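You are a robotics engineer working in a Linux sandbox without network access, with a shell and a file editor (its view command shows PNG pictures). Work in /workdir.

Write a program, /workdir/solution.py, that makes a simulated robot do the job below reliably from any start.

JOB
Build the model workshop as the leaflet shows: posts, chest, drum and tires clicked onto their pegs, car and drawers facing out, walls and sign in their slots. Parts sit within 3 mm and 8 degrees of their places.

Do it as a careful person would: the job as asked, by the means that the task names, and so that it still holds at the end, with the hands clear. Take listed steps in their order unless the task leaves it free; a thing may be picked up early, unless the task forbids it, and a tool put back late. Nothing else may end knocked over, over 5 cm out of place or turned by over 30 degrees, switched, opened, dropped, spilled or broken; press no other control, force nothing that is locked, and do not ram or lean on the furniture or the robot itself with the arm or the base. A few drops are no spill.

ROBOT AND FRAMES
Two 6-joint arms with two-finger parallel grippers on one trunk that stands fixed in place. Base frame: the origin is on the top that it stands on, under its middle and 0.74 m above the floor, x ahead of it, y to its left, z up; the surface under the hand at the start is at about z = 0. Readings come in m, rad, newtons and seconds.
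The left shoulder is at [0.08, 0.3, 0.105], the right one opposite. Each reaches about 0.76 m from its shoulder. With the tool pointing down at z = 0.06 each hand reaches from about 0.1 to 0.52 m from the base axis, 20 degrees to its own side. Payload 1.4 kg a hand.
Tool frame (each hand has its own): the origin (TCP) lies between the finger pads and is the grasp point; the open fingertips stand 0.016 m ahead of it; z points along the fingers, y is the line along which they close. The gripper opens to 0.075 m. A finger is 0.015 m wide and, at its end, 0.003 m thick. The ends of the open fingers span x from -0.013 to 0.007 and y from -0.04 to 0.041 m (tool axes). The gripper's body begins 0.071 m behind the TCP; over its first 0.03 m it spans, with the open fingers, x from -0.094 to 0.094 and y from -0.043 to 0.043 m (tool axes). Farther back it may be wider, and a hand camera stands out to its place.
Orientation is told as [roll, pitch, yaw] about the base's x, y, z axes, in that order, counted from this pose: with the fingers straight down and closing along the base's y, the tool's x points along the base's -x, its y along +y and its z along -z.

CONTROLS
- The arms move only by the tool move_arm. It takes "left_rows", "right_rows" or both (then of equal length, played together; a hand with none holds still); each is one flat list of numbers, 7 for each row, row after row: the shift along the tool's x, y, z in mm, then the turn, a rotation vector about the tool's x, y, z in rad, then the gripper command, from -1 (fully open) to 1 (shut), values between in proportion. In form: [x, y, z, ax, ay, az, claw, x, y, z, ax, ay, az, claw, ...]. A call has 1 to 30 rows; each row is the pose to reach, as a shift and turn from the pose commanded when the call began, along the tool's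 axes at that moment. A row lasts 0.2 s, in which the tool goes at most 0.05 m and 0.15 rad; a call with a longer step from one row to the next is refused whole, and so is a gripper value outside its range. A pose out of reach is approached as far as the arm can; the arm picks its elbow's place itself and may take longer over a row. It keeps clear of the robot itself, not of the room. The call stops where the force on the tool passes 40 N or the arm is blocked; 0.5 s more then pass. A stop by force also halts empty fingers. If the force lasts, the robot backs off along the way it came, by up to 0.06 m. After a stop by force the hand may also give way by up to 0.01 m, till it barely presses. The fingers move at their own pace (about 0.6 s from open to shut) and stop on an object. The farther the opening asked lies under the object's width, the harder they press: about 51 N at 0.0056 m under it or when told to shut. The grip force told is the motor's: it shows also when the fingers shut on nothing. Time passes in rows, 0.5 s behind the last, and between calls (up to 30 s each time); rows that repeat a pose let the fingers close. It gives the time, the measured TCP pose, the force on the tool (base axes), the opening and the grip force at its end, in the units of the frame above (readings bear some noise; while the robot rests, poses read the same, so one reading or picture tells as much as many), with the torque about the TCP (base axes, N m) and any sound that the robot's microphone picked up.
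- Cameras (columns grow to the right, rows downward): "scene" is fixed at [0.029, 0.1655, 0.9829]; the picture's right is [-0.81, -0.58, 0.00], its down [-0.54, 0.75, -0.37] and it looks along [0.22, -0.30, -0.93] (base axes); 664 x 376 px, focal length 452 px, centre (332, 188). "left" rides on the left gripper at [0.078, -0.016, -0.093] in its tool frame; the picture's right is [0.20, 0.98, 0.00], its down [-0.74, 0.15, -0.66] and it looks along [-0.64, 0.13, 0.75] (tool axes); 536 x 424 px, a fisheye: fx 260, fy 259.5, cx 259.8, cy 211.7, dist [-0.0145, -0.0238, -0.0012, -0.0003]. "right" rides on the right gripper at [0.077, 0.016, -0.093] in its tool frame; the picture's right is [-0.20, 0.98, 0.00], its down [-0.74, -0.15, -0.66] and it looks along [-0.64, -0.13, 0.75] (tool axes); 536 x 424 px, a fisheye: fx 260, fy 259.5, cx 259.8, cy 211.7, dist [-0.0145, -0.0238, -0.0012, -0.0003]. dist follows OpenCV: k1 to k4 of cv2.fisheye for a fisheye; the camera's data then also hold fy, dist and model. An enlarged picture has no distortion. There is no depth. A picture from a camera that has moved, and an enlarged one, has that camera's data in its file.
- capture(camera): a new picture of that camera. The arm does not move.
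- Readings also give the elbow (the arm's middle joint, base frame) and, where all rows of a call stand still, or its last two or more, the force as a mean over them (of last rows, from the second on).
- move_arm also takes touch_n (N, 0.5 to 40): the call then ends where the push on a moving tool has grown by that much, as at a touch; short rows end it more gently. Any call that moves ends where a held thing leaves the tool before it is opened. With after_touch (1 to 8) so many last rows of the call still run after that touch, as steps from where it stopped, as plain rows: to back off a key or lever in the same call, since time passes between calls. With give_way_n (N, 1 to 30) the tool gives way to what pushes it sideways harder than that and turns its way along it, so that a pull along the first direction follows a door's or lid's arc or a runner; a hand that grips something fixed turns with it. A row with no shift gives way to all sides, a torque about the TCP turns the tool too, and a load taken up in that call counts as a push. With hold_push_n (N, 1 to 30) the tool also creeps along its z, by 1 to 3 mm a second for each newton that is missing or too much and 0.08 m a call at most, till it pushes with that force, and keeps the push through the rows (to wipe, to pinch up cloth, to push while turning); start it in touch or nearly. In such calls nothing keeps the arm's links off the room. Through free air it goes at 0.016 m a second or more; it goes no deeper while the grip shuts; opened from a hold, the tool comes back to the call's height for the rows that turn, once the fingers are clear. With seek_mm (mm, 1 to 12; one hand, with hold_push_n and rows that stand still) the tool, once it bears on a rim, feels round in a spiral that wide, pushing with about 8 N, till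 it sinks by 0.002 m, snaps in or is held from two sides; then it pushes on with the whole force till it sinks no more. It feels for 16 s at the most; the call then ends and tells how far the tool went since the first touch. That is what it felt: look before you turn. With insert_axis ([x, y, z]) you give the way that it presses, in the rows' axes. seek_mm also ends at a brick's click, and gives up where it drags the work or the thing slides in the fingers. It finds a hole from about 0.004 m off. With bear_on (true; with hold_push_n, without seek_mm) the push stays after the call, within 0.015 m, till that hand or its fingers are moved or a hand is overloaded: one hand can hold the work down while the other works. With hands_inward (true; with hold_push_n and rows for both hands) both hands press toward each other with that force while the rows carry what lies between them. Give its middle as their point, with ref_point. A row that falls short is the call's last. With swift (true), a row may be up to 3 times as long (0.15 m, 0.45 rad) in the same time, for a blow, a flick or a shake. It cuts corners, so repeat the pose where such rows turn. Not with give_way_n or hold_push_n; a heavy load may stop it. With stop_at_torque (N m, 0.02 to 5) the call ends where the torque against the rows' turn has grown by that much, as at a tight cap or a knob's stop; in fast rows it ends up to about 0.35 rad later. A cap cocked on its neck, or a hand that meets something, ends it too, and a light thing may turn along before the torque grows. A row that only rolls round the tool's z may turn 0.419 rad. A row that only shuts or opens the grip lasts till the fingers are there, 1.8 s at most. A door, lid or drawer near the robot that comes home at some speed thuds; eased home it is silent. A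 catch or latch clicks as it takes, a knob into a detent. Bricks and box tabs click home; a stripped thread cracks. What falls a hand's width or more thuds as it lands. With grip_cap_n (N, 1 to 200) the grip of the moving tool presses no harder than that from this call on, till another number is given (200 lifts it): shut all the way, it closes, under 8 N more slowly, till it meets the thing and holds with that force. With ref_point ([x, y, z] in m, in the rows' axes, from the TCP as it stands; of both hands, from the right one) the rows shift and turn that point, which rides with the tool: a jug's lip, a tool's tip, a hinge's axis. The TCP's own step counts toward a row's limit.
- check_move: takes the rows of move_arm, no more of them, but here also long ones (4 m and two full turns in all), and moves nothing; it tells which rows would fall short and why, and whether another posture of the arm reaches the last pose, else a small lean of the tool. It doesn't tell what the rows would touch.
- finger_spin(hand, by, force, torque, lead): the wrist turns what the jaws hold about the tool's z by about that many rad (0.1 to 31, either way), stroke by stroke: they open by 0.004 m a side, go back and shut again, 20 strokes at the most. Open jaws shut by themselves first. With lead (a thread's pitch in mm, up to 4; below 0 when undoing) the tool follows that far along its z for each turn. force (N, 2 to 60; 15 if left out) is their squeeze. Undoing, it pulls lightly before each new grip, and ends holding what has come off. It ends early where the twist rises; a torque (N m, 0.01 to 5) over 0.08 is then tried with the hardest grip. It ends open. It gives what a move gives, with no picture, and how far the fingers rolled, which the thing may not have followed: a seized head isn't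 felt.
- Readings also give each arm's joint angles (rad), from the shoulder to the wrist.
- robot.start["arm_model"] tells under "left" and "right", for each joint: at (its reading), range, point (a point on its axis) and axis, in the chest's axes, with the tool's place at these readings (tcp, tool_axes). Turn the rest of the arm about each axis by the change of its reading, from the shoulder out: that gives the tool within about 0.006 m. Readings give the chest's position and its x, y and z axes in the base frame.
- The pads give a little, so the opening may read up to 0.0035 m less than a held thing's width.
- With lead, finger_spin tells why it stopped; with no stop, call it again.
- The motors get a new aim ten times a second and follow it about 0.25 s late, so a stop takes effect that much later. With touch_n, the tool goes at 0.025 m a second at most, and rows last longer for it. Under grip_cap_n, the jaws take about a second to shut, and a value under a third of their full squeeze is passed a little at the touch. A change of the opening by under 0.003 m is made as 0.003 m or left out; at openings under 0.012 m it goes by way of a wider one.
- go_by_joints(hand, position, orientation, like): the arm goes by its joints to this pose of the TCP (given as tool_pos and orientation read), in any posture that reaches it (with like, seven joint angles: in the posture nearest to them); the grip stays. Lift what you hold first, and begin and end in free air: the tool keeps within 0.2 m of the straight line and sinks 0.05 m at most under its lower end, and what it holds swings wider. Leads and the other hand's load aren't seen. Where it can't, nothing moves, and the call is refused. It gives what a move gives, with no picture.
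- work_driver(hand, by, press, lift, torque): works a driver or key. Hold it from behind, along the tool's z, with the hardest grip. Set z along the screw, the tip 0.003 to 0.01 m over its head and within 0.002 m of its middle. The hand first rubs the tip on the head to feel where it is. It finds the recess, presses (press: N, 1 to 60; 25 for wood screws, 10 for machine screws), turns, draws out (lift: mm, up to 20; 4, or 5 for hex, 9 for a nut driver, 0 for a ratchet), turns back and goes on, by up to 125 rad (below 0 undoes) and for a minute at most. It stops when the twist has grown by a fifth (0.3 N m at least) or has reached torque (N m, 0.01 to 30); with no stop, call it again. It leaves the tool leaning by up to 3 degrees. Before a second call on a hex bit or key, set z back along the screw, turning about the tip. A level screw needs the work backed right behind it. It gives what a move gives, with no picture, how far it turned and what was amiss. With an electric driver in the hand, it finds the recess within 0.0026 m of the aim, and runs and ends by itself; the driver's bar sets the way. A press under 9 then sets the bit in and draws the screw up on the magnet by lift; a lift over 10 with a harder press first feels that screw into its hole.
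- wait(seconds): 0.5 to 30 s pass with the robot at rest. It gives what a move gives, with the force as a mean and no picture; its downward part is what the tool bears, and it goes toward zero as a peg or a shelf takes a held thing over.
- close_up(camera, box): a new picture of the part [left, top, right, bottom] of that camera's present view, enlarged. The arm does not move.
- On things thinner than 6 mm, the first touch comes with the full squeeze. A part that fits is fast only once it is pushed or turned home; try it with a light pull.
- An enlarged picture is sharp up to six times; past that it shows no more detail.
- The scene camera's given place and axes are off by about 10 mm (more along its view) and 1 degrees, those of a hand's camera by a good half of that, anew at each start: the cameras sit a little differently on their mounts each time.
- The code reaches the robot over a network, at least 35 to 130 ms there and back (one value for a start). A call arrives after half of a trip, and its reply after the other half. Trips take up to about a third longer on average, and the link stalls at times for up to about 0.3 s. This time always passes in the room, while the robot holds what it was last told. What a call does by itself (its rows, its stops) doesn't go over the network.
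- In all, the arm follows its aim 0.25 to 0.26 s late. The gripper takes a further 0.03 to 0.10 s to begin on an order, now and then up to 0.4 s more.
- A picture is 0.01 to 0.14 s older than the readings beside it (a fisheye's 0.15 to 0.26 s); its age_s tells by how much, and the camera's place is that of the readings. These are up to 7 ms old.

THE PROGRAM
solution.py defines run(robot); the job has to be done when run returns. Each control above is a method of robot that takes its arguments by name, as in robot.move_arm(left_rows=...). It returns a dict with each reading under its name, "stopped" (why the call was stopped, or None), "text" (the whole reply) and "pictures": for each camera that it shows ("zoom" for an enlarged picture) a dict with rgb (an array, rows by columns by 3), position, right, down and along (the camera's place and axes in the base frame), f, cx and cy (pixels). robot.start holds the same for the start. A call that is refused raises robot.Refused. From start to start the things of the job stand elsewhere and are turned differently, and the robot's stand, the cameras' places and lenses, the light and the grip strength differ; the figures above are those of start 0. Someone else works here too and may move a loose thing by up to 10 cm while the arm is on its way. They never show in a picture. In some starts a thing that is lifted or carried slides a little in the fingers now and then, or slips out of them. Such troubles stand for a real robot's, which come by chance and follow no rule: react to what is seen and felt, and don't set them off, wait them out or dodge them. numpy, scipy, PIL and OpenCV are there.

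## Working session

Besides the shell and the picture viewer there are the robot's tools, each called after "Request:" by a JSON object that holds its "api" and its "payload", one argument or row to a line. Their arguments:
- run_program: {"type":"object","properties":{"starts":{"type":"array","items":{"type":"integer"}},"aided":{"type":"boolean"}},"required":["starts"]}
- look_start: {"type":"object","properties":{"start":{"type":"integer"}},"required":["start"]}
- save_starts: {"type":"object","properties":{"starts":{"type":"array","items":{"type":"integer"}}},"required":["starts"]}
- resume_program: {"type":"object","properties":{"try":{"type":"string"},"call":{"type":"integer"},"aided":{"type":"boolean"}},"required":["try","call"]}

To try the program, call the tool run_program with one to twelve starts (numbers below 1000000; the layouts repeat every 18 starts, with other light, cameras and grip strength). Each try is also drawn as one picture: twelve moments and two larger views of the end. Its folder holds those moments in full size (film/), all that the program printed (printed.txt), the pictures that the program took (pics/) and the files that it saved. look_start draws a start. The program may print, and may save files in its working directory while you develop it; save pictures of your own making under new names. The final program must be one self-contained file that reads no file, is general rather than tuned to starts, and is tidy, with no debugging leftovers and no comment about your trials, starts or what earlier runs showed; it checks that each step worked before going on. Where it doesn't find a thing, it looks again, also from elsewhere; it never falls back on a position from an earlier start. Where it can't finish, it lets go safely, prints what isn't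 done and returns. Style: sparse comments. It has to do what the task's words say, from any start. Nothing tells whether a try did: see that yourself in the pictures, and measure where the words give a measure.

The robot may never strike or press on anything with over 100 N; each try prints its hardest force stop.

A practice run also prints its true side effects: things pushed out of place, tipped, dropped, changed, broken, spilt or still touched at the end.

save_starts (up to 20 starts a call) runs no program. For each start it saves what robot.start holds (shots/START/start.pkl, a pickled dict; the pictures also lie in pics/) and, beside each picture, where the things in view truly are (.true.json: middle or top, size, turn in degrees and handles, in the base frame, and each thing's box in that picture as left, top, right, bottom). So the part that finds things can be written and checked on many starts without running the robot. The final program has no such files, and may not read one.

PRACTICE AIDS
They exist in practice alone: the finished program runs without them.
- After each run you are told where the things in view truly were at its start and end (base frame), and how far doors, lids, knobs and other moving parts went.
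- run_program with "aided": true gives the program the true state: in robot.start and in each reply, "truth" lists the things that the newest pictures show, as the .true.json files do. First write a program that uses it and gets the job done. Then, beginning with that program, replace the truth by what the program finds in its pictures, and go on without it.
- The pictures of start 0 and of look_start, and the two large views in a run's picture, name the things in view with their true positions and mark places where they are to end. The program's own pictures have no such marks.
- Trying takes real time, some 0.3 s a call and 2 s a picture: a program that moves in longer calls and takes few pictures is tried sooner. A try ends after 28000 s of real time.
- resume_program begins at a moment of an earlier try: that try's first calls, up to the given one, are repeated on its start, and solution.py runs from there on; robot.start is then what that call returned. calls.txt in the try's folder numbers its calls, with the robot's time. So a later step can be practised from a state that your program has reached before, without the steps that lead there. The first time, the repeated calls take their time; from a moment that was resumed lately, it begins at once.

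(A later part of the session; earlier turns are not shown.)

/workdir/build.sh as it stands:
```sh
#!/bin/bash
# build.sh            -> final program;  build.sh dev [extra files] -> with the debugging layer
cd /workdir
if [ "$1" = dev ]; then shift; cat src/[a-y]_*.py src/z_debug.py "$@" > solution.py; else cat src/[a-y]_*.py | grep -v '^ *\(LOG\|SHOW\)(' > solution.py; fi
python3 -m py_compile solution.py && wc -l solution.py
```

```bash
cd /workdir && cat src/h_plan.py src/z_debug.py && cat t18.py py && ./build.sh dev && python3 -m pyflakes solution.py 2>/dev/null | head
```

```text
# ---------------------------------------------------------------- planning grasps

CLEAR = 4.5 * MM
BACK_OFF = shift(0, 0, -0.05)
CARRY_COST = 2.0


class Move:
    """One carry: the part's pose and the grasp at both ends. It ends in the seat, at a free spot or in the other hand."""

    def __init__(self, arm, start, index, goal, end, cost, release=None):
        self.arm, self.start, self.index, self.goal, self.end, self.cost = arm, start, index, goal, end, cost
        self.release = index if release is None else release


def rise_of(kind, T):
    """How far a part is lifted straight up from these poses."""
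    return np.maximum(0.045 - T[..., 2, 3] - (T[..., 2, :3] @ kind.shape.points.T).min(-1), kind.rise)


def grasp_costs(arm, kind, poses, blocks, steep=0.5):
    """For each pose of a part and each of its grasps, how awkward it is to come down on it."""
    tools = poses[:, None, None] @ kind.grasps
    tilt = np.arccos(np.clip(-tools[..., 2, 2], -1, 1))
    roll = np.abs(np.arcsin(np.clip(tools[..., 2, 1], -1, 1)))
    cost = kind.costs + steep * (tilt / 0.8) ** 2 + (roll / 0.2) ** 2
    cost[(tilt > 1.1) | (roll > 0.3)] = np.inf
    rises = rise_of(kind, poses)
    for width in set(kind.widths):
        at = np.argwhere(np.isfinite(cost) & (kind.widths == width)[:, None])
        T = np.repeat(tools[tuple(at.T)][None], 3, 0)
        T[..., 2, 3] += np.outer([0, 0.4, 1], rises[at[:, 0]])
        Q = arm.inverse(T)
        room, gap = arm.room(Q).min(0), np.full(len(at), FAR)
        for level in Q:
            ok = np.flatnonzero((room > 0.03) & (gap > 2 * MM))
            for i in np.split(ok, range(500, len(ok), 500)) if len(ok) else ():
                gap[i] = np.minimum(gap[i], arm.gaps(level[i], width + 2 * CLEAR, blocks=blocks))
        extra = 2 * ramp(room, 0.16, 0.03) ** 2 + 3 * ramp(gap, 9 * MM, 2 * MM) ** 2
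        cost[tuple(at.T)] += np.where((room > 0.03) & (gap > 2 * MM), extra, np.inf)
    return cost


@functools.cache
def hands_apart(kind):
    """The gap between the hands, for each grasp of the left and each of the right."""
    G = kind.grasps[np.isfinite(kind.costs)]
    left, right = (hand_balls(hand, 0.025, 4) for hand in HANDS)
    P = apply_all(G, right[:, :3]).reshape(-1, 3)
    return np.array([((cdist(apply(g, left[:, :3]), P) - left[:, 3:]).min(0).reshape(len(G), -1) - right[:, 3]).min(1)
                     for g in G])


class Planner:
    """Finds the cheapest way to bring a part to its seat."""

    def __init__(self, cell, thing, seat, blocks):
        self.cell, self.arms, self.thing, self.kind, self.blocks = cell, cell.arms, thing, thing.kind, blocks
        self.seats = seat @ self.kind.turns
        self.puts = [grasp_costs(arm, self.kind, self.seats, blocks, 6 if self.kind in PEGGED else 2) for arm in self.arms]

    def next_move(self, blocks_now=None):
        """With blocks_now, the part is only to be put where it can be reached later."""
        thing, kind = self.thing, self.kind
        if thing.parent in self.arms:
            self.starts, self.takes = thing.T[None], np.full((2, 1) + kind.costs.shape, np.inf)
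            self.takes[self.arms.index(thing.parent), 0][thing.parent.index] = 0
        else:
            self.starts = thing.T @ kind.turns
            self.takes = [grasp_costs(arm, kind, self.starts, blocks_now or self.blocks) + thing.shunned for arm in self.arms]
        if np.min(self.takes) == np.inf:
            return None
        moves = [] if blocks_now else [self.cheapest(self.seats, self.puts, "seat")]
        for way in (self.by_spot, self.by_hand)[:1 if blocks_now else 2]:
            if all(m is None or m.cost > CARRY_COST + 0.5 for m in moves):
                moves.append(way())
        return min(filter(None, moves), key=lambda m: m.cost, default=None)

    def cheapest(self, goals, puts, end, leans=None):
        totals = np.array([t.min(0) + p.min(0) for t, p in zip(self.takes, puts)])
        a, i, j = np.unravel_index(totals.argmin(), totals.shape)
        if totals[a, i, j] == np.inf:
            return None
        arm, grasp = self.arms[a], self.kind.grasps[i, j]
        Q = arm.inverse(self.starts @ grasp)
        s = (self.takes[a][:, i, j] + 0.05 * arm.effort(Q)).argmin()
        g = (puts[a][:, i, j] + 0.05 * np.abs(arm.inverse(goals @ grasp) - Q[s]).max(1)).argmin()
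        lean = 0 if leans is None else leans[a][g, i, j]
        return Move(arm, self.starts[s], (i, j), goals[g], end, totals[a, i, j], (i, (j + lean) % len(LEANS)))

    def by_spot(self):
        """By way of free spots, where the part may be let go a little aslant, to drop onto its base."""
        spots = self.cell.free_spots(self.thing, self.blocks)
        if not len(spots):
            return None
        holds = [grasp_costs(arm, self.kind, spots, self.blocks) for arm in self.arms]
        slants = np.array([0, -1, 1, -2, 2, -3, 3] if self.kind.shape.radius < 0.03 else [0])
        eased = [np.array([np.roll(h, -k, 2) + 0.25 * k * k for k in slants]) for h in holds]
        leans, eased = [slants[e.argmin(0)] for e in eased], [e.min(0) for e in eased]
        to_go = np.full((len(spots), 1, 1), np.inf)
        for _ in range(3):
            onward = [h + np.minimum(p.min(0), (e + to_go).min(0)) for h, p, e in zip(holds, self.puts, eased)]
            to_go = CARRY_COST + np.min(onward, (0, 2, 3))[:, None, None]
        if self.thing.parent in self.arms:
            to_go = np.minimum(to_go, 100)
        return self.cheapest(spots, [e + to_go for e in eased], "spot", leans)

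    def by_hand(self):
        """From hand to hand, once or twice."""
        kind, rng, n = self.kind, self.cell.rng, 1500
        if kind not in PLATES:
            return None
        usable = np.isfinite(kind.costs)
        index, G = np.argwhere(usable), kind.grasps[usable]
        R = about(1, rng.uniform(-0.9, 0.1, n)) @ about(0, rng.uniform(-0.6, 0.6, n)) @ about(2, rng.uniform(0, 6.3, n))
        air = pose(R, rng.uniform([0.25, -0.2, 0.08], [0.46, 0.15, 0.26], (n, 3)))
        air = air[least_gap(apply_all(air, kind.skin), np.zeros(len(kind.skin)), self.blocks, TABLE) > 0.02]
        rooms = [arm.room(arm.inverse(air[:, None] @ G)) for arm in self.arms]
        meets = np.float32(rooms[0].T > 0.12) @ np.float32(rooms[1] > 0.12)
        apart, hold = hands_apart(kind), 0.3 * kind.costs[usable]
        step = 1.5 * CARRY_COST + 4 * ramp(apart, 0.06, 0.025) ** 2 + 3 / (meets + 1) + hold + hold[:, None]
        step[(apart < 0.025) | (meets < 1)] = np.inf
        for _ in range(40):
            steps, puts = (step, step.T), [p.min(0)[usable] for p in self.puts]
            onward = [np.minimum(puts[a], (steps[a] + puts[1 - a]).min(1)) for a in (0, 1)]
            totals = np.array([self.takes[a].min(0)[usable][:, None] + steps[a] + onward[1 - a] for a in (0, 1)])
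            a, g, h = np.unravel_index(totals.argmin(), totals.shape)
            if totals[a, g, h] == np.inf:
                return None
            pair = (h, g) if a else (g, h)
            room = np.minimum(rooms[0][:, pair[0]], rooms[1][:, pair[1]])
            for k in np.argsort(-room)[:min(25, (room > 0.12).sum())]:
                if self.can_meet(air[k] @ G[list(pair)]):
                    start = self.starts[self.takes[a][(slice(None), *index[g])].argmin()]
                    return Move(self.arms[a], start, tuple(index[g]), air[k], "hand", totals[a, g, h], tuple(index[h]))
            step[pair] = np.inf
        return None

    def can_meet(self, tools):
        Q = [arm.inverse(np.array([T, T @ BACK_OFF])) for arm, T in zip(self.arms, tools)]
        return all(arm.room(q).min() > 0.05 and arm.gaps(q, 0.025, blocks=self.blocks + other.blocks(p[0], 0.025)).min() > 0.012
                   for arm, other, q, p in zip(self.arms, self.arms[::-1], Q, Q[::-1]))


# ---- debugging layer (development only)
import pickle as _pk, time as _tm, traceback as _tb
np.set_printoptions(precision=3, suppress=True, linewidth=200, legacy='1.25')
def dd(d): return np.r_[d[:3]*1000,d[3:]/DEG].round(2)
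def _strip(r):
    r=dict(r);r['pictures']={k:{a:b for a,b in p.items() if a!='rgb'} for k,p in (r.get('pictures') or {}).items()};return r
class Rec:
    def __init__(s,robot):
        s._r=robot;s.start=robot.start;s.Refused=robot.Refused;s.n=0;s.clock=0;s.truth=robot.start.get('truth')
        s._f=not isinstance(robot.__class__.__dict__.get('replay'),int);s._all=[];s._lines=[];s._put('start',{},robot.start)
    def _put(s,name,k,r):
        s._all.append((name,k,_strip(r)))
        if len(s._all)%300==0: s.save()
    def save(s):
        if s._f:
            with open('rec.pkl','wb') as f: _pk.dump(s._all,f)
            with open('log.txt','w') as f: f.write('\n'.join(s._lines)+'\n')
    def __getattr__(s,name):
        def f(**k):
            r=getattr(s._r,name)(**k);s.n+=1;s.clock=r.get('clock',s.clock);s._put(name,k,r);s.last=r
            if r.get('truth'): s.truth=r['truth']
            if r.get('stopped'): LOG('STOP',r['stopped'][:90])
            if r.get('heard'): LOG('SOUND',r['heard'])
            return r
        return f
REC=[None]
def LOG(*a):
    r=REC[0];t=' '.join([f'[{r.n} {r.clock:.0f}s]']+[str(x) for x in a]);r._lines.append(t)
    if not r._f: print(t)
def overlay(v,f=(),txt=None,sc=1):
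    im=(np.clip(v.rgb,0,1)[:,:,::-1]*255).astype(np.uint8).copy()
    if sc!=1: im=cv2.resize(im,None,fx=sc,fy=sc,interpolation=cv2.INTER_CUBIC)
    for ff in (f if isinstance(f,(list,tuple)) else [f]):
      for c in ff.contours:
        if c.view is v and hasattr(c,'backed'):
            for u,b in zip(v.project(apply(ff.T,c.local)),c.backed):
                cv2.circle(im,(int(u[0]*sc),int(u[1]*sc)),1,(0,255,0) if b>0.5 else (255,0,255),-1)
    if txt: cv2.putText(im,txt,(3,40),0,0.6,(255,255,0),2)
    return im
def SHOW(v,f,name,*a):
    r=REC[0];LOG(name,f'share {f.share:.2f} n {f.count:.0f}',*a)
    if r._f: cv2.imwrite(f'o{r.n:04d}_{name}.jpg',overlay(v,f,f'{r.n} {name} {f.share:.2f}'),[1,85])
CASES=[]
_refit=Finder.refit
def _spy(s,kind,T,cov,view,thing=None,mm=4,mean=None):
    f=_refit(s,kind,T,cov,view,thing,mm,mean)
    CASES.append(dict(n=REC[0].n,kind=kind.name,T=T,cov=cov,mm=mm,mean=mean,found=f.T,share=f.share,cam=view.T,mount=view.arm.mount,width=view.width,
        others=[(t.kind.name,t.T) for t in s.things if t is not thing and t is not s.slab and not t.astray]))
    return f
Finder.refit=_spy
_save=Rec.save
def _save2(s):
    _save(s)
    if s._f: _pk.dump(CASES,open('cases.pkl','wb'))
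Rec.save=_save2
_run=run
def run(robot):
    REC[0]=robot=Rec(robot);t0=_tm.time()
    try: _run(robot)
    except Exception: LOG(_tb.format_exc());print(_tb.format_exc()[-600:])
    finally:
        LOG('real',round(_tm.time()-t0));robot.capture(camera='scene');robot.save()
SNAPS={}
_view=Arm.view
def _spyview(s,*a,**k):
    v=_view(s,*a,**k);c=s.cell
    SNAPS[REC[0].n]=dict(T=v.T,q=v.q,hand=s.hand,rack=c.rack,arms=[dict(offsets=a.offsets,drift=a.drift,mount=a.mount,reading=a.reading,width=a.width,opening=a.opening,index=a.index) for a in c.arms],
        things=[(t.kind.name,t.local,None if t.parent is None else 'slab' if t.parent is c.slab else t.parent.hand,t.astray,t.seat) for t in c.things],slab=c.slab and c.slab.T)
    return v
Arm.view=_spyview
_save3=Rec.save
def _save4(s):
    _save3(s)
    if s._f: _pk.dump(SNAPS,open('snaps.pkl','wb'))
Rec.save=_save4
from fake import *
import json
LOG=SHOW=lambda *a:None
import dev;dev.LOG=dev.SHOW=LOG
NAMES={'post':POST,'deck':DECK,'coupe':CAR,'chest':CHEST,'stack':TIRES,'drum':DRUM,'long':LONG_WALL,'notched':SIDE_WALL,'sign':SIGN,'slab':SLAB}
def world(st,rng):
    T={}
    for f in glob.glob(f'/workdir/shots/{st}/pics/*.true.json'):
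        for x in json.load(open(f))['things']: T[x['name']+str(x['centre'])]=x
    things=[]
    for x in T.values():
        k=[v for n,v in NAMES.items() if n in x['name']]
        if not k: continue
        k=k[0];R=about(2,x['yaw']*DEG)
        if k is CAR: R=R@about(2,np.pi/2)
        if k is SLAB: P=pose(R,x['centre'][:2]+[SLAB_TOP])
        elif k in(LONG_WALL,SIDE_WALL): P=pose(R,x['centre'][:2]+[0.0165])
        elif k is SIGN: P=pose(R,x['centre'][:2]+[x['foot_top_z'][0]])
        elif x['tilt']>45: P=k.resting(about(2,rng.uniform(0,6.3))@k.rests[1],x['centre'])
        else: P=k.resting(R,x['centre'])
        things.append(Thing(k,P,False))
    return sorted(things,key=lambda t:t.kind is not SLAB)
class Dry(Job):
    def take(s,t,m): m.arm.held=t;m.arm.index=m.index;s.out.append(f'{t.kind.name[:4]}({m.cost:.1f})') if t is not s.last else 0;s.last=t
    def insert(s,t,m): m.arm.held=None;t.put(m.goal,s.slab);s.out[-1]+=m.arm.hand[0]+f"{np.arccos(-(m.goal@t.kind.grasps[m.release])[2,2])/DEG:.0f}"
    def set_down(s,t,m): m.arm.held=None;t.put(m.goal);s.out[-1]+=m.arm.hand[0]+"'"*int(abs(wrap(m.release[1]-m.index[1],60)))+'^'*int(m.goal[2,3]>0.018)
    def hand_over(s,t,m): o=s.other(m.arm);m.arm.held=None;o.held=t;t.put(m.goal,o);o.index=m.release;s.out[-1]+=m.arm.hand[0]+'>'
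    def inspect(s,*a): return True
    def review(s,a): pass
    def withdraw(s,a): pass
def dry(st):
    c=Dry(Fake());c.things=world(st%18,np.random.default_rng(st));c.slab=c.things[0];c.out=[];c.last=None
    W=[t for t in c.things if t.kind is LONG_WALL][0].T.copy();W[2,3]=0;c.rack=W;c.fixed=furniture(W);return c
if __name__=='__main__':
  Fake.Refused=ZeroDivisionError
  for st in map(int,sys.argv[1:]):
    c=dry(st);t0=time.time();c.build()
    print(st,len(c.things),' '.join(c.out),round(time.time()-t0),'OPEN' if c.open_steps() else '',[k.name for k,_ in c.open_steps()],flush=True)
#!/bin/bash
cd /workdir; export OMP_NUM_THREADS=1 OPENBLAS_NUM_THREADS=1 PYTHONPATH=/workdir:$PYTHONPATH; exec python3 "$@"
2436 solution.py
```

```bash
cd /workdir && cat src/d_parts.py src/g_cell.py
```

```text
# ---------------------------------------------------------------- the kit (mm; z up, the open side toward -y)

BOTH = (-1, 1)
UPRIGHT, ON_SIDE, UPSIDE_DOWN = np.eye(3), about(1, np.pi / 2), about(0, np.pi)
ON_FACE, ON_BACK = about(0, np.pi / 2), about(0, -np.pi / 2)
LEANS = np.arange(0, 360, 6) * DEG


class Kind:
    """What is known of a part beforehand.

    bulk: boxes that cover it. rests: the ways in which it can lie. order: its symmetry about z (0 if round).
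    pinches: where it can be held, as point, closing axis, width, depth past the point, and cost.
    sink: how far it goes down into its seat. foot: x and z of the outermost places that must fit.
    slack: how far beside, above and askew of its seat it may seem when it is let go."""

    def __init__(self, name, shape, bulk, pinches=(), rests=(UPRIGHT,), order=1, colour=None, sink=8, foot=(0, 0),
                 slack=(1.8, 3.3, 4)):
        self.name, self.shape, self.rests, self.order, self.colour = name, shape, rests, order, colour
        self.sink, self.rise, self.slack = sink * MM, max(sink + 9, 22) * MM, np.multiply(slack, [MM, MM, DEG])
        self.feet = np.array([(s * foot[0], 0, foot[1]) for s in BOTH]) * MM
        self.blocks = [Block(*extents) for extents in bulk]
        self.skin = np.vstack([b.skin(0.014) for b in self.blocks])
        self.turns = pose(about(2, np.arange(order or 24) * 2 * np.pi / (order or 24)))
        grasps, self.widths, self.costs = [], [], []
        for (point, axis, width, depth, cost), sign in itertools.product(pinches, BOTH):
            across = turn(np.cross(EY, axis) * np.pi / 2) @ pose(about(2, (sign < 0) * np.pi) @ about(1, LEANS))
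            G = shift(*np.multiply(point, MM)) @ across @ shift(-MM, 0, (depth - 16) * MM)
            balls = np.vstack([hand_balls(hand, (width + 1.6) * MM) for hand in HANDS])
            gap = np.min([s.gap(apply_all(G, balls[:, :3])) for s in shape.solids], 0) - 1.4 * balls[:, 3]
            grasps.append(G)
            self.widths.append(width * MM)
            self.costs.append(np.where(gap.min(1) > 0, cost, np.inf))
        self.grasps, self.widths, self.costs = np.array(grasps), np.array(self.widths), np.array(self.costs)

    def resting(self, R, xy, level=TABLE):
        """The pose in which it lies on a level, turned by R, with its middle over xy."""
        low = (self.shape.points @ np.swapaxes(R, -1, -2))[..., 2].min(-1)
        p = np.asarray(xy)[..., :2] - (R @ self.shape.centre)[..., :2]
        return pose(R, np.concatenate([p, np.broadcast_to(level - low, p.shape[:-1])[..., None]], -1))

    def levelled(self, T):
        """The nearest turn in which it can rest."""
        ups = (np.array(self.rests)[:, 2] @ self.turns[:, :3, :3]).reshape(-1, 3)
        return swing(T[:3, :3] @ ups[(ups @ T[2, :3]).argmax()], EZ) @ T[:3, :3]


def hole(r, z, facing, at=(0, 0)):
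    return patch(ring(r, z, at, 16), facing, "dark")


def on_faces(x, z, cue, sides=range(4), y=2.5, faces=BOTH, weight=1.0):
    """Sides of a rectangle (bottom, right, top, left) that is drawn on a plate's faces."""
    corners = rect(x, z, 0)[:, [0, 2, 1]]
    return [patch(corners + s * y * EY, s * EY, cue, weight)[k] for s in faces for k in sides]


def slab_kind():
    marks = patch(rect(100.1, (68.36, 73.63), 0), EZ, "dark")
    for s in BOTH:
        marks += patch(rect((s * 107.37, s * 112.6), 56.1, 0), EZ, "dark")
    for x, y in (((-98.2, -96.4), (-67, 57)), ((21.4, 23.2), (-67, 57)), ((-97, 22), (55.9, 57.7)),
                 ((-97, 22), (-68.1, -66.3))):
        marks += [m for m in patch(rect(x, y, 0), EZ, "paint", 0.7) if norm(m[1] - m[0]) > 0.01]
    for x in -104.8 + 13.97 * np.arange(15):
        marks += patch([(x, -78, 0), (x + 7.2, -78, 0), (x + 13.9, -71.4, 0), (x + 6.7, -71.4, 0)], EZ, "paint", 0.7)
    return Kind("slab", Shape([box(120, 80, (-16.5, 0), "any")], marks, 0.8), [(120, 80, (-17, 0))])


def post_kind():
    solids = [lathe([(9.5, 0), (9.5, 8)], "yellow"), lathe([(7, 8), (7, 22.9), (5.8, 24)], "yellow"),
              lathe([(3, 24), (3, 42.8), (1.95, 44)], "any")]
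    pinches = [((0, 0, 17.5), EY, 14, 6, 0), ((0, 0, 20), EY, 14, 5.5, 0.2)]
    bulk = [(9.5, 9.5, (0, 8.3)), (7, 7, (8.3, 24)), (3, 3, (24, 44))]
    return Kind("post", Shape(solids, hole(3.1, 0, -EZ)), bulk, pinches, (UPRIGHT, about(1, 99 * DEG)), 0, "yellow")


def drum_kind():
    solids = [lathe([(7.9, 0), (7.9, 21.8)], "orange"), lathe([(8.2, 21.8), (8.2, 23)], "orange")]
    solids += [lathe([(7.8, z - 0.6), (8.2, z), (7.8, z + 0.6)], "any") for z in (8, 15)]
    pinches = [((0, 0, 15), EY, 16, 6, 0)]
    return Kind("drum", Shape(solids, hole(3.05, 0, -EZ)), [(8, 8, (0, 23))], pinches,
                (UPRIGHT, ON_SIDE, UPSIDE_DOWN), 0, "orange")


def tires_kind():
    solids = [lathe([(8.5, 0), (9.45, 0.95), (9.45, 21.2), (8.5, 22.2)], "dark")]
    marks = hole(5, 22.2, EZ) + patch(ring(4.1, 22.2, n=16), EZ, "light") + hole(3.05, 0, -EZ)
    return Kind("tires", Shape(solids, marks), [(9.5, 9.5, (0, 22))], [((0, 0, 14), EY, 19, 6, 0)],
                (UPRIGHT, ON_SIDE, UPSIDE_DOWN), 0, "rubber")


def chest_kind():
    marks = hole(2.05, 0, -EZ, (-10, 0)) + hole(2.05, 0, -EZ, (10, 0)) + lacking(patch(rect(16.1, 7.3, 27.4), EZ, "red", 0.5))
    marks += on_faces(16, (5.3, 6.5), "any", (0, 2), 7.7, weight=0.4)
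    for z in ((7.6, 11.9), (13.1, 16.4), (17.6, 20.4), (21.6, 24.4)):
        marks += on_faces(14, z, "red", (0, 2), 8.3, [-1], 0.4)
    solids = [box(16.8, 7.7, (0, 27.3), "red"), box(16, 7.2, (27.3, 28), "any"), box(14, (-8.3, 0), (6.4, 25.6))]
    pinches = [((0, -0.3, 19), EY, 16, 7, 0), ((0, 0, 18), EX, 33.6, 5.5, 0.2), ((0, 0, 14), EZ, 28, 5.5, 0.4)]
    rests = (UPRIGHT, ON_FACE, ON_BACK, UPSIDE_DOWN, ON_SIDE, ON_SIDE.T)
    return Kind("chest", Shape(solids, marks, 0), [(17, 8, (0, 28))], pinches, rests, 1, "red", foot=(10, 0))


def deck_kind():
    solids, marks = [box(24.7, 58, (0, 8.7), "any"), box(11, 56, (8.6, 8.8), "blue")], []
    for s in BOTH:
        solids += [box((s * 24.5, s * 51), 8, (0, 8.5), "blue"), box((s * 22.6, s * 24.9), 58, (8.7, 11), "yellow"),
                   box(22.4, (s * 56, s * 58), (8.7, 14.5), "yellow")]
        marks += hole(3.5, 8.5, EZ, (s * 43, 0)) + hole(3.5, 0, -EZ, (s * 43, 0))
    pinches = [((0, s * y, 7), EX, 49.6, 5, cost) for s in BOTH for y, cost in ((18, 0), (32, 0.8))]
    bulk = [(25, 58, (0, 11)), (51, 8, (0, 9))] + [(23, (s * 55, s * 58), (0, 15)) for s in BOTH]
    return Kind("deck", Shape(solids, marks), bulk, pinches, order=2, colour="blue", sink=20, foot=(43, 0),
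                slack=(1.5, 1.5, 1.5))


def car_kind():
    def mirrored(points):
        return [(s * x, y, z) for x, y, z in points for s in BOTH]

    body = [(16.8, -52.5, 8.5), (16.8, -52.5, 13.5), (4, -52.5, 15), (19.2, -37.5, 5), (19.2, -37.5, 17),
            (18.2, -45.5, 5.5), (17.9, -46.5, 16.5), (4, -47.5, 18.3), (4, -19.5, 19.7), (18.9, -19.5, 18),
            (19.2, 36.5, 5), (19.2, 36.5, 17.7), (4, 36.5, 19.7), (17.2, 52.5, 7.8), (17.2, 52.5, 15.2),
            (4, 52.5, 16.7), (18.2, 46.5, 5.5), (4, 47.5, 19)]
    cabin = [(16.7, -18.5, 18.2), (16.7, 35.5, 18.2), (14.2, -5, 28), (14.2, 19.5, 28)]
    solids = [Solid(mirrored(body), "green"), Solid(mirrored(cabin)), box(19, 35, (0, 4))]
    marks = []
    for s in BOTH:
        marks += patch([(s, -19.5, 20.4), (s, -48.4, 18.5), (s * 4.5, -48.4, 18.5), (s * 4.5, -19.5, 20.4)], EZ, "light")
        window = [(s * 17.2, -16.6, 18.9), (s * 17, 33.3, 18.9), (s * 14.9, 18.2, 27.4), (s * 14.9, -3.3, 27.7)]
        marks += lacking(patch(window, unit(s * EX + 0.3 * EZ), "green"))
    for low, high in (((15.6, -16, 20), (14, -4.7, 28.1)), ((15.2, 33.8, 19.2), (12.6, 20.4, 28.1))):
        a, b, c, d = mirrored([low, high])
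        marks += lacking(patch([a, b, d, c], unit(np.sign(low[1]) * EY + 1.3 * EZ), "green"))
    pinches = [((0, y, 14), EX, 38.5, 5.5, abs(y) / 40) for y in (0, -16, 16)]
    return Kind("car", Shape(solids, marks, 0), [(20, 52.5, (0, 20)), (17, (-18, 35), (20, 29))], pinches,
                colour="green", slack=(1.3, 3.5, 4))


def plate_pinches(points, depth, lever):
    return [((s * x, 0, z), EY, 5, depth, (x / lever) ** 2) for x, z in points for s in BOTH if x or s > 0]


def long_wall_kind():
    marks = on_faces(34, (0, 62), "any", (1, 2, 3))
    for s in BOTH:
        marks += on_faces((s * 51.4, s * 97), (33.2, 63.6), "light")
        marks += on_faces((s * 34, s * 112.5), (20.35, 23.2), "light", (0, 2))
    shape = Shape([box(112.5, 2.5, (0, 80), "any"), box(99.5, 2.3, (-9.5, 0))], marks)
    pinches = plate_pinches(((0, 68), (25, 68), (50, 68), (75, 68), (98, 66)), 12, 55)
    return Kind("long wall", shape, [(112.5, 2.5, (-9.5, 80))], pinches, order=2, sink=9.5, foot=(99.5, -9.5),
                slack=(3, 4.5, 1.5))


def side_wall_kind():
    solids = [box(68, 2.5, (0, 67.8), "any"), box(55, 2.3, (-9.5, 0))]
    for end, notch, lead in ((-68, -56.75, -59.75), (68, -51.3, -48.3)):
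        outline = ((end, 67.8), (end, 80), (lead, 80), (notch, 77), (notch, 67.8))
        solids.append(Solid([(x, s * 2.6, z) for x, z in outline for s in BOTH], "light"))
    marks = on_faces(27.4, (27.65, 54.4), "light") + on_faces(68, (17.2, 19.7), "light", (0, 2))
    pinches = plate_pinches(((0, 68), (18, 68), (36, 68), (55, 58), (55, 20)), 12, 45)
    return Kind("side wall", Shape(solids, marks, 0), [(68, 2.5, (-9.5, 80))], pinches, sink=9.5, foot=(55, -9.5),
                slack=(3, 4.5, 2))


def sign_kind():
    solids = [box(117, 2.3, (0, 27.6), "any")] + [box((s * 117, s * 122), 5.8, (0, 27.75), "any") for s in BOTH]
    bulk = [(117, 2.5, (0, 28))] + [((s * 117, s * 122), 6, (0, 28)) for s in BOTH]
    pinches = plate_pinches(((0, 22), (25, 22), (50, 22), (80, 22)), 7, 50)
    return Kind("sign", Shape(solids), bulk, pinches, order=2, colour="blue", sink=12, foot=(110, 0), slack=(2, 3, 2))


SLAB, POST, DRUM, TIRES, CHEST = slab_kind(), post_kind(), drum_kind(), tires_kind(), chest_kind()
DECK, CAR, LONG_WALL, SIDE_WALL, SIGN = deck_kind(), car_kind(), long_wall_kind(), side_wall_kind(), sign_kind()
PEGGED, WALLS, PLATES = (POST, DRUM, TIRES, CHEST), (LONG_WALL, SIDE_WALL), (LONG_WALL, SIDE_WALL, SIGN)


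def seat(x, y, z=0, yaw=0):
    return pose(about(2, yaw * DEG), np.array([x, y, z]) * MM)


# The leaflet's steps: each part with its place on the slab.
STEPS = [(POST, seat(-81, 2)), (POST, seat(5, 2)), (DECK, seat(-38, 2, 24)), (CAR, seat(-38, 2, 32.7)),
         (CHEST, seat(62, 48)), (TIRES, seat(52, -44)), (DRUM, seat(82, 0)), (LONG_WALL, seat(0, 71)),
         (SIDE_WALL, seat(-110, 0, 0, 90)), (SIDE_WALL, seat(110, 0, 0, 90)), (SIGN, seat(0, -54, 68))]


# ---------------------------------------------------------------- the table and what is on it

PARK = np.array([-0.5, -0.5, 1.85, 1.35, 1.57, 0])
STANDS = [Block(46, 46, (0, 55)), Block((-300, 32), 32, (0, 1200))]
STANDS += [Block((10, 118), (y - 55, y + 55), (0, 135)) for y in (-300, 300)]
STANDS += [Block((18, 102), (y - 106, y + 106), (0, 14)) for y in (-300, 300)]
WALL_TOP, DECK_TOP, RACK_TOP, SLOT_FLOOR = 0.0965, 0.0512, 0.0165, 0.007
RACK_SLOTS = [shift(0, -0.045 * k, RACK_TOP if k < 3 else SLOT_FLOOR) for k in range(4)]
PEGS = np.array([(-81, 2), (5, 2), (82, 0), (52, -44), (52, 48), (72, 48)]) * MM
FINGER_SHAPE = Shape([Solid(FINGER[FINGER[:, 2] >= -8 * MM] / MM), Solid(FINGER[FINGER[:, 2] <= -8 * MM] / MM)])
BODY_SHAPE = Shape([box((-96, 8), 64, (-90, -58))])


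def hand_shapes(T, width, grow):
    out = shift(0, width / 2, 0)
    return [(FINGER_SHAPE, T @ out, grow), (FINGER_SHAPE, T @ MIRROR @ out, grow), (BODY_SHAPE, T, grow)]


def hand_screens(view, grow=1.5 * MM):
    """The parts of its own hand that hide things from the view."""
    return hand_shapes(view.T @ inv(view.arm.mount), view.width, grow)


def furniture(W):
    """The rack, the leaflet stands and the other kit's mat, which stand together; W is the long wall's place."""
    leaflet, backs = W @ shift(0.146, 0, 0) @ turn(EY * 29 * DEG), W @ shift(0.152, 0, 0) @ turn(EY * 8 * DEG)
    return [Block(71, (-158, 23), (0, 16), W), Block((0, 200), (-620, -188), (0, 310), leaflet),
            Block((0, 200), (-172, 700), (0, 275), backs), Block((0, 200), (-1100, -630), (0, 275), backs),
            Block((-170, 150), (72, 700), (0, 42), W)]


class Thing:
    """A part. It lies on the table, or rides on its parent: the slab or an arm. Astray, it has to be looked for."""

    def __init__(self, kind, T=None, astray=True):
        self.kind, self.local, self.astray = kind, T, astray
        self.parent = self.seat = None
        self.shunned = np.zeros(kind.costs.shape)

    @property
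    def T(self):
        return self.local if self.parent is None else self.parent.T @ self.local

    def put(self, T, parent=None):
        self.parent, self.local = parent, T if parent is None else inv(parent.T) @ T

    @property
    def middle(self):
        return apply(self.T, self.kind.shape.centre)

    def blocks(self, T=None):
        T = self.T if T is None else T
        return [Block(*b.extents, T, self) for b in self.kind.blocks]


class Cell:
    def __init__(self, robot):
        self.robot, self.rng = robot, np.random.default_rng(1)
        self.arms = [Arm(self, hand) for hand in HANDS]
        self.calibration = Calibration(self.arms)
        self.things, self.slab, self.rack = [], None, None
        self.clicked = self.watching = False
        self.fixed = [Block(1000, 1000, (0, 85), owner="unknown"), Block((470, 1000), 1000, (0, 280), owner="unknown")]

    def hear(self, reply):
        for arm in self.arms:
            arm.read(reply)
        self.clicked |= any(sound in str(reply.get("heard")) for sound in ("snap", "click"))
        for arm in self.arms:
            if arm.held and arm.width < 1.5 * MM:
                thing, arm.held = arm.held, None
                thing.put(self.grounded(thing.kind, thing.T))
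                self.lose(thing, "slipped out of the hand")

    def lose(self, thing, how="is not where it was"):
        thing.astray, thing.seat = True, None
        raise Trouble(f"the {thing.kind.name} {how}")

    def other(self, arm):
        return self.arms[arm is self.arms[0]]

    def scenery(self, *without):
        return STANDS + self.fixed + [b for t in self.things if t not in without and t.local is not None for b in t.blocks()]

    def blocks(self, arm):
        strays = [Block(1000, 1000, (0, 32), owner="unknown")] * any(t.astray for t in self.things)
        return self.scenery(arm.held) + self.other(arm).blocks() + strays

    def level(self, P, kind=None):
        """The height of what bears a thing at these places."""
        z = np.zeros(np.shape(P)[:-1])
        floors = [(self.rack, (-145, 135), (-650, 37), TABLE), (self.slab.T, 120, 80, SLAB_TOP),
                  (self.rack, 71, (-158, 23), SLOT_FLOOR if kind in PLATES else RACK_TOP)]
        floors += [(t.T, 25, 58, DECK_TOP) for t in self.things if t.kind is DECK and t.seat is not None]
        for T, x, y, top in floors:
            z = np.where(Block(x, y, 500, T).gap(P) < 0, top, z)
        return z

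    def grounded(self, kind, T):
        middle = apply(T, kind.shape.centre)
        return kind.resting(kind.levelled(T), middle, self.level(middle, kind))

    def even(self, P, size):
        return np.ptp(self.level(np.asarray(P)[..., None, :] + ring(size, 0, n=8)), axis=-1) == 0

    def free_spots(self, thing, blocks, count=12):
        """Resting poses at well-spread free places on the table and the slab."""
        kind, size = thing.kind, min(thing.kind.shape.radius, 0.05)
        if kind in WALLS:
            slots = [self.rack @ slot @ flip for slot in RACK_SLOTS[:3] for flip in LONG_WALL.turns]
            return np.array([T for T in slots if all(b.gap(T[:3, 3] + 0.04 * EZ) > 0.015 for b in blocks)])
        P = np.array(list(itertools.product(np.arange(0.16, 0.48, 0.01), np.arange(-0.42, 0.25, 0.01), [0])))
        P[:, 2] = self.level(P)
        on_slab = apply(inv(self.slab.T), P)[:, :2]
        roomy = (np.abs(on_slab) < np.array([0.104, 0.066]) - size).all(1) & (cdist(on_slab, PEGS).min(1) > size + 4 * MM)
        P = P[np.where(P[:, 2] > TABLE, roomy & (size < 0.03) & (P[:, 2] == SLAB_TOP), self.even(P, size + 4 * MM))]
        room = np.min([np.where(b.hi[2] > P[:, 2] + 3 * MM, b.gap(P + 0.01 * EZ), 1) for b in blocks], 0) - size
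        P, merit = P[room > 0.012], np.minimum(room[room > 0.012], 0.07)
        rests = [R for R in kind.rests if R is UPRIGHT or R[2] @ thing.T[2, :3] > 0.9 or thing.T[2, 2] < -0.5]
        poses = [np.zeros((0, 4, 4))]
        for _ in range(min(count, len(P))):
            p = P[merit.argmax()]
            merit = np.minimum(merit, 0.5 * norm(P - p))
            for R in rests if p[2] < SLAB_TOP else [UPRIGHT]:
                T = kind.resting(about(2, np.arange(0, 360, 15) * DEG) @ R, p, p[2])
                higher = [b for b in blocks if b.hi[2] > p[2] + 3 * MM]
                poses.append(T[least_gap(apply_all(T, kind.skin), np.zeros(len(kind.skin)), higher, -1) > 0.012])
        return np.concatenate(poses)

    def park(self, arm):
        if np.abs(arm.q - PARK - arm.offsets).max() > 0.1:
            arm.travel(PARK + arm.offsets)
```

```bash
cd /workdir && timeout 500 ./py t18.py 0 11 2>&1 | tail -5; cat sm.sh; cat lg.sh; df -h . | tail -1; du -sh runs pics
```

```text
0 12 post(4.2)r'^l0 post(5.6)r'''^r0 deck(0.3)r12 car(0.9)r6 ches(5.6)r'''^r0 tire(0.3)r6 drum(6.1)rl''r0 long(1.1)l30 side(0.1)l6 side(1.9)l36 sign(1.3)l12 23  []
11 12 post(5.8)rr'^l0 ches(5.3)l'''^r0 tire(0.1)r0 drum(5.2)r''^l0 long(7.6)l>r42 side(0.4)l18 side(0.2)l12 sign(0.9)l6 34 OPEN ['post', 'deck', 'car']
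#!/bin/bash
# short story of runs
for d in runs/$1*; do echo "## $d $(grep -h ' real ' $d/log.txt | tail -1) $(grep -h misfit $d/log.txt|cut -d']' -f2-)"; grep -h "HOME\|TROUBLE\|FATAL\|stuck\|no plan\|STOP\|thud\|Error" $d/log.txt | grep -v "sank and bears" | sed -E 's/^\[([0-9]+) [0-9]+s\] HOME (.*) ([0-9])$/\2:\3/; s/^\[([0-9]+) [0-9]+s\] /\n  @\1 /; s/stopped in row [0-9]+ //' | cut -c1-90 | tr '\n' ' ' | sed 's/   */ | /g'; echo; done
#!/bin/bash
# lg.sh 16_6 lo hi [pattern]
d=$(ls -d runs/$(printf %03d ${1%_*})_start${1#*_}); awk -v a=$2 -v b=$3 '{n=substr($1,2)+0} n>=a&&n<=b' $d/log.txt | grep -E "${4:-.}" | sed -E 's/^\[([0-9]+) [0-9]+s\]/\1/; s/  +/ /g; s/\[ /[/g; s/share //' | cut -c1-170
/dev/vda        252G  2.9G   79G   4% /
1.3G	runs
4.0K	pics
```

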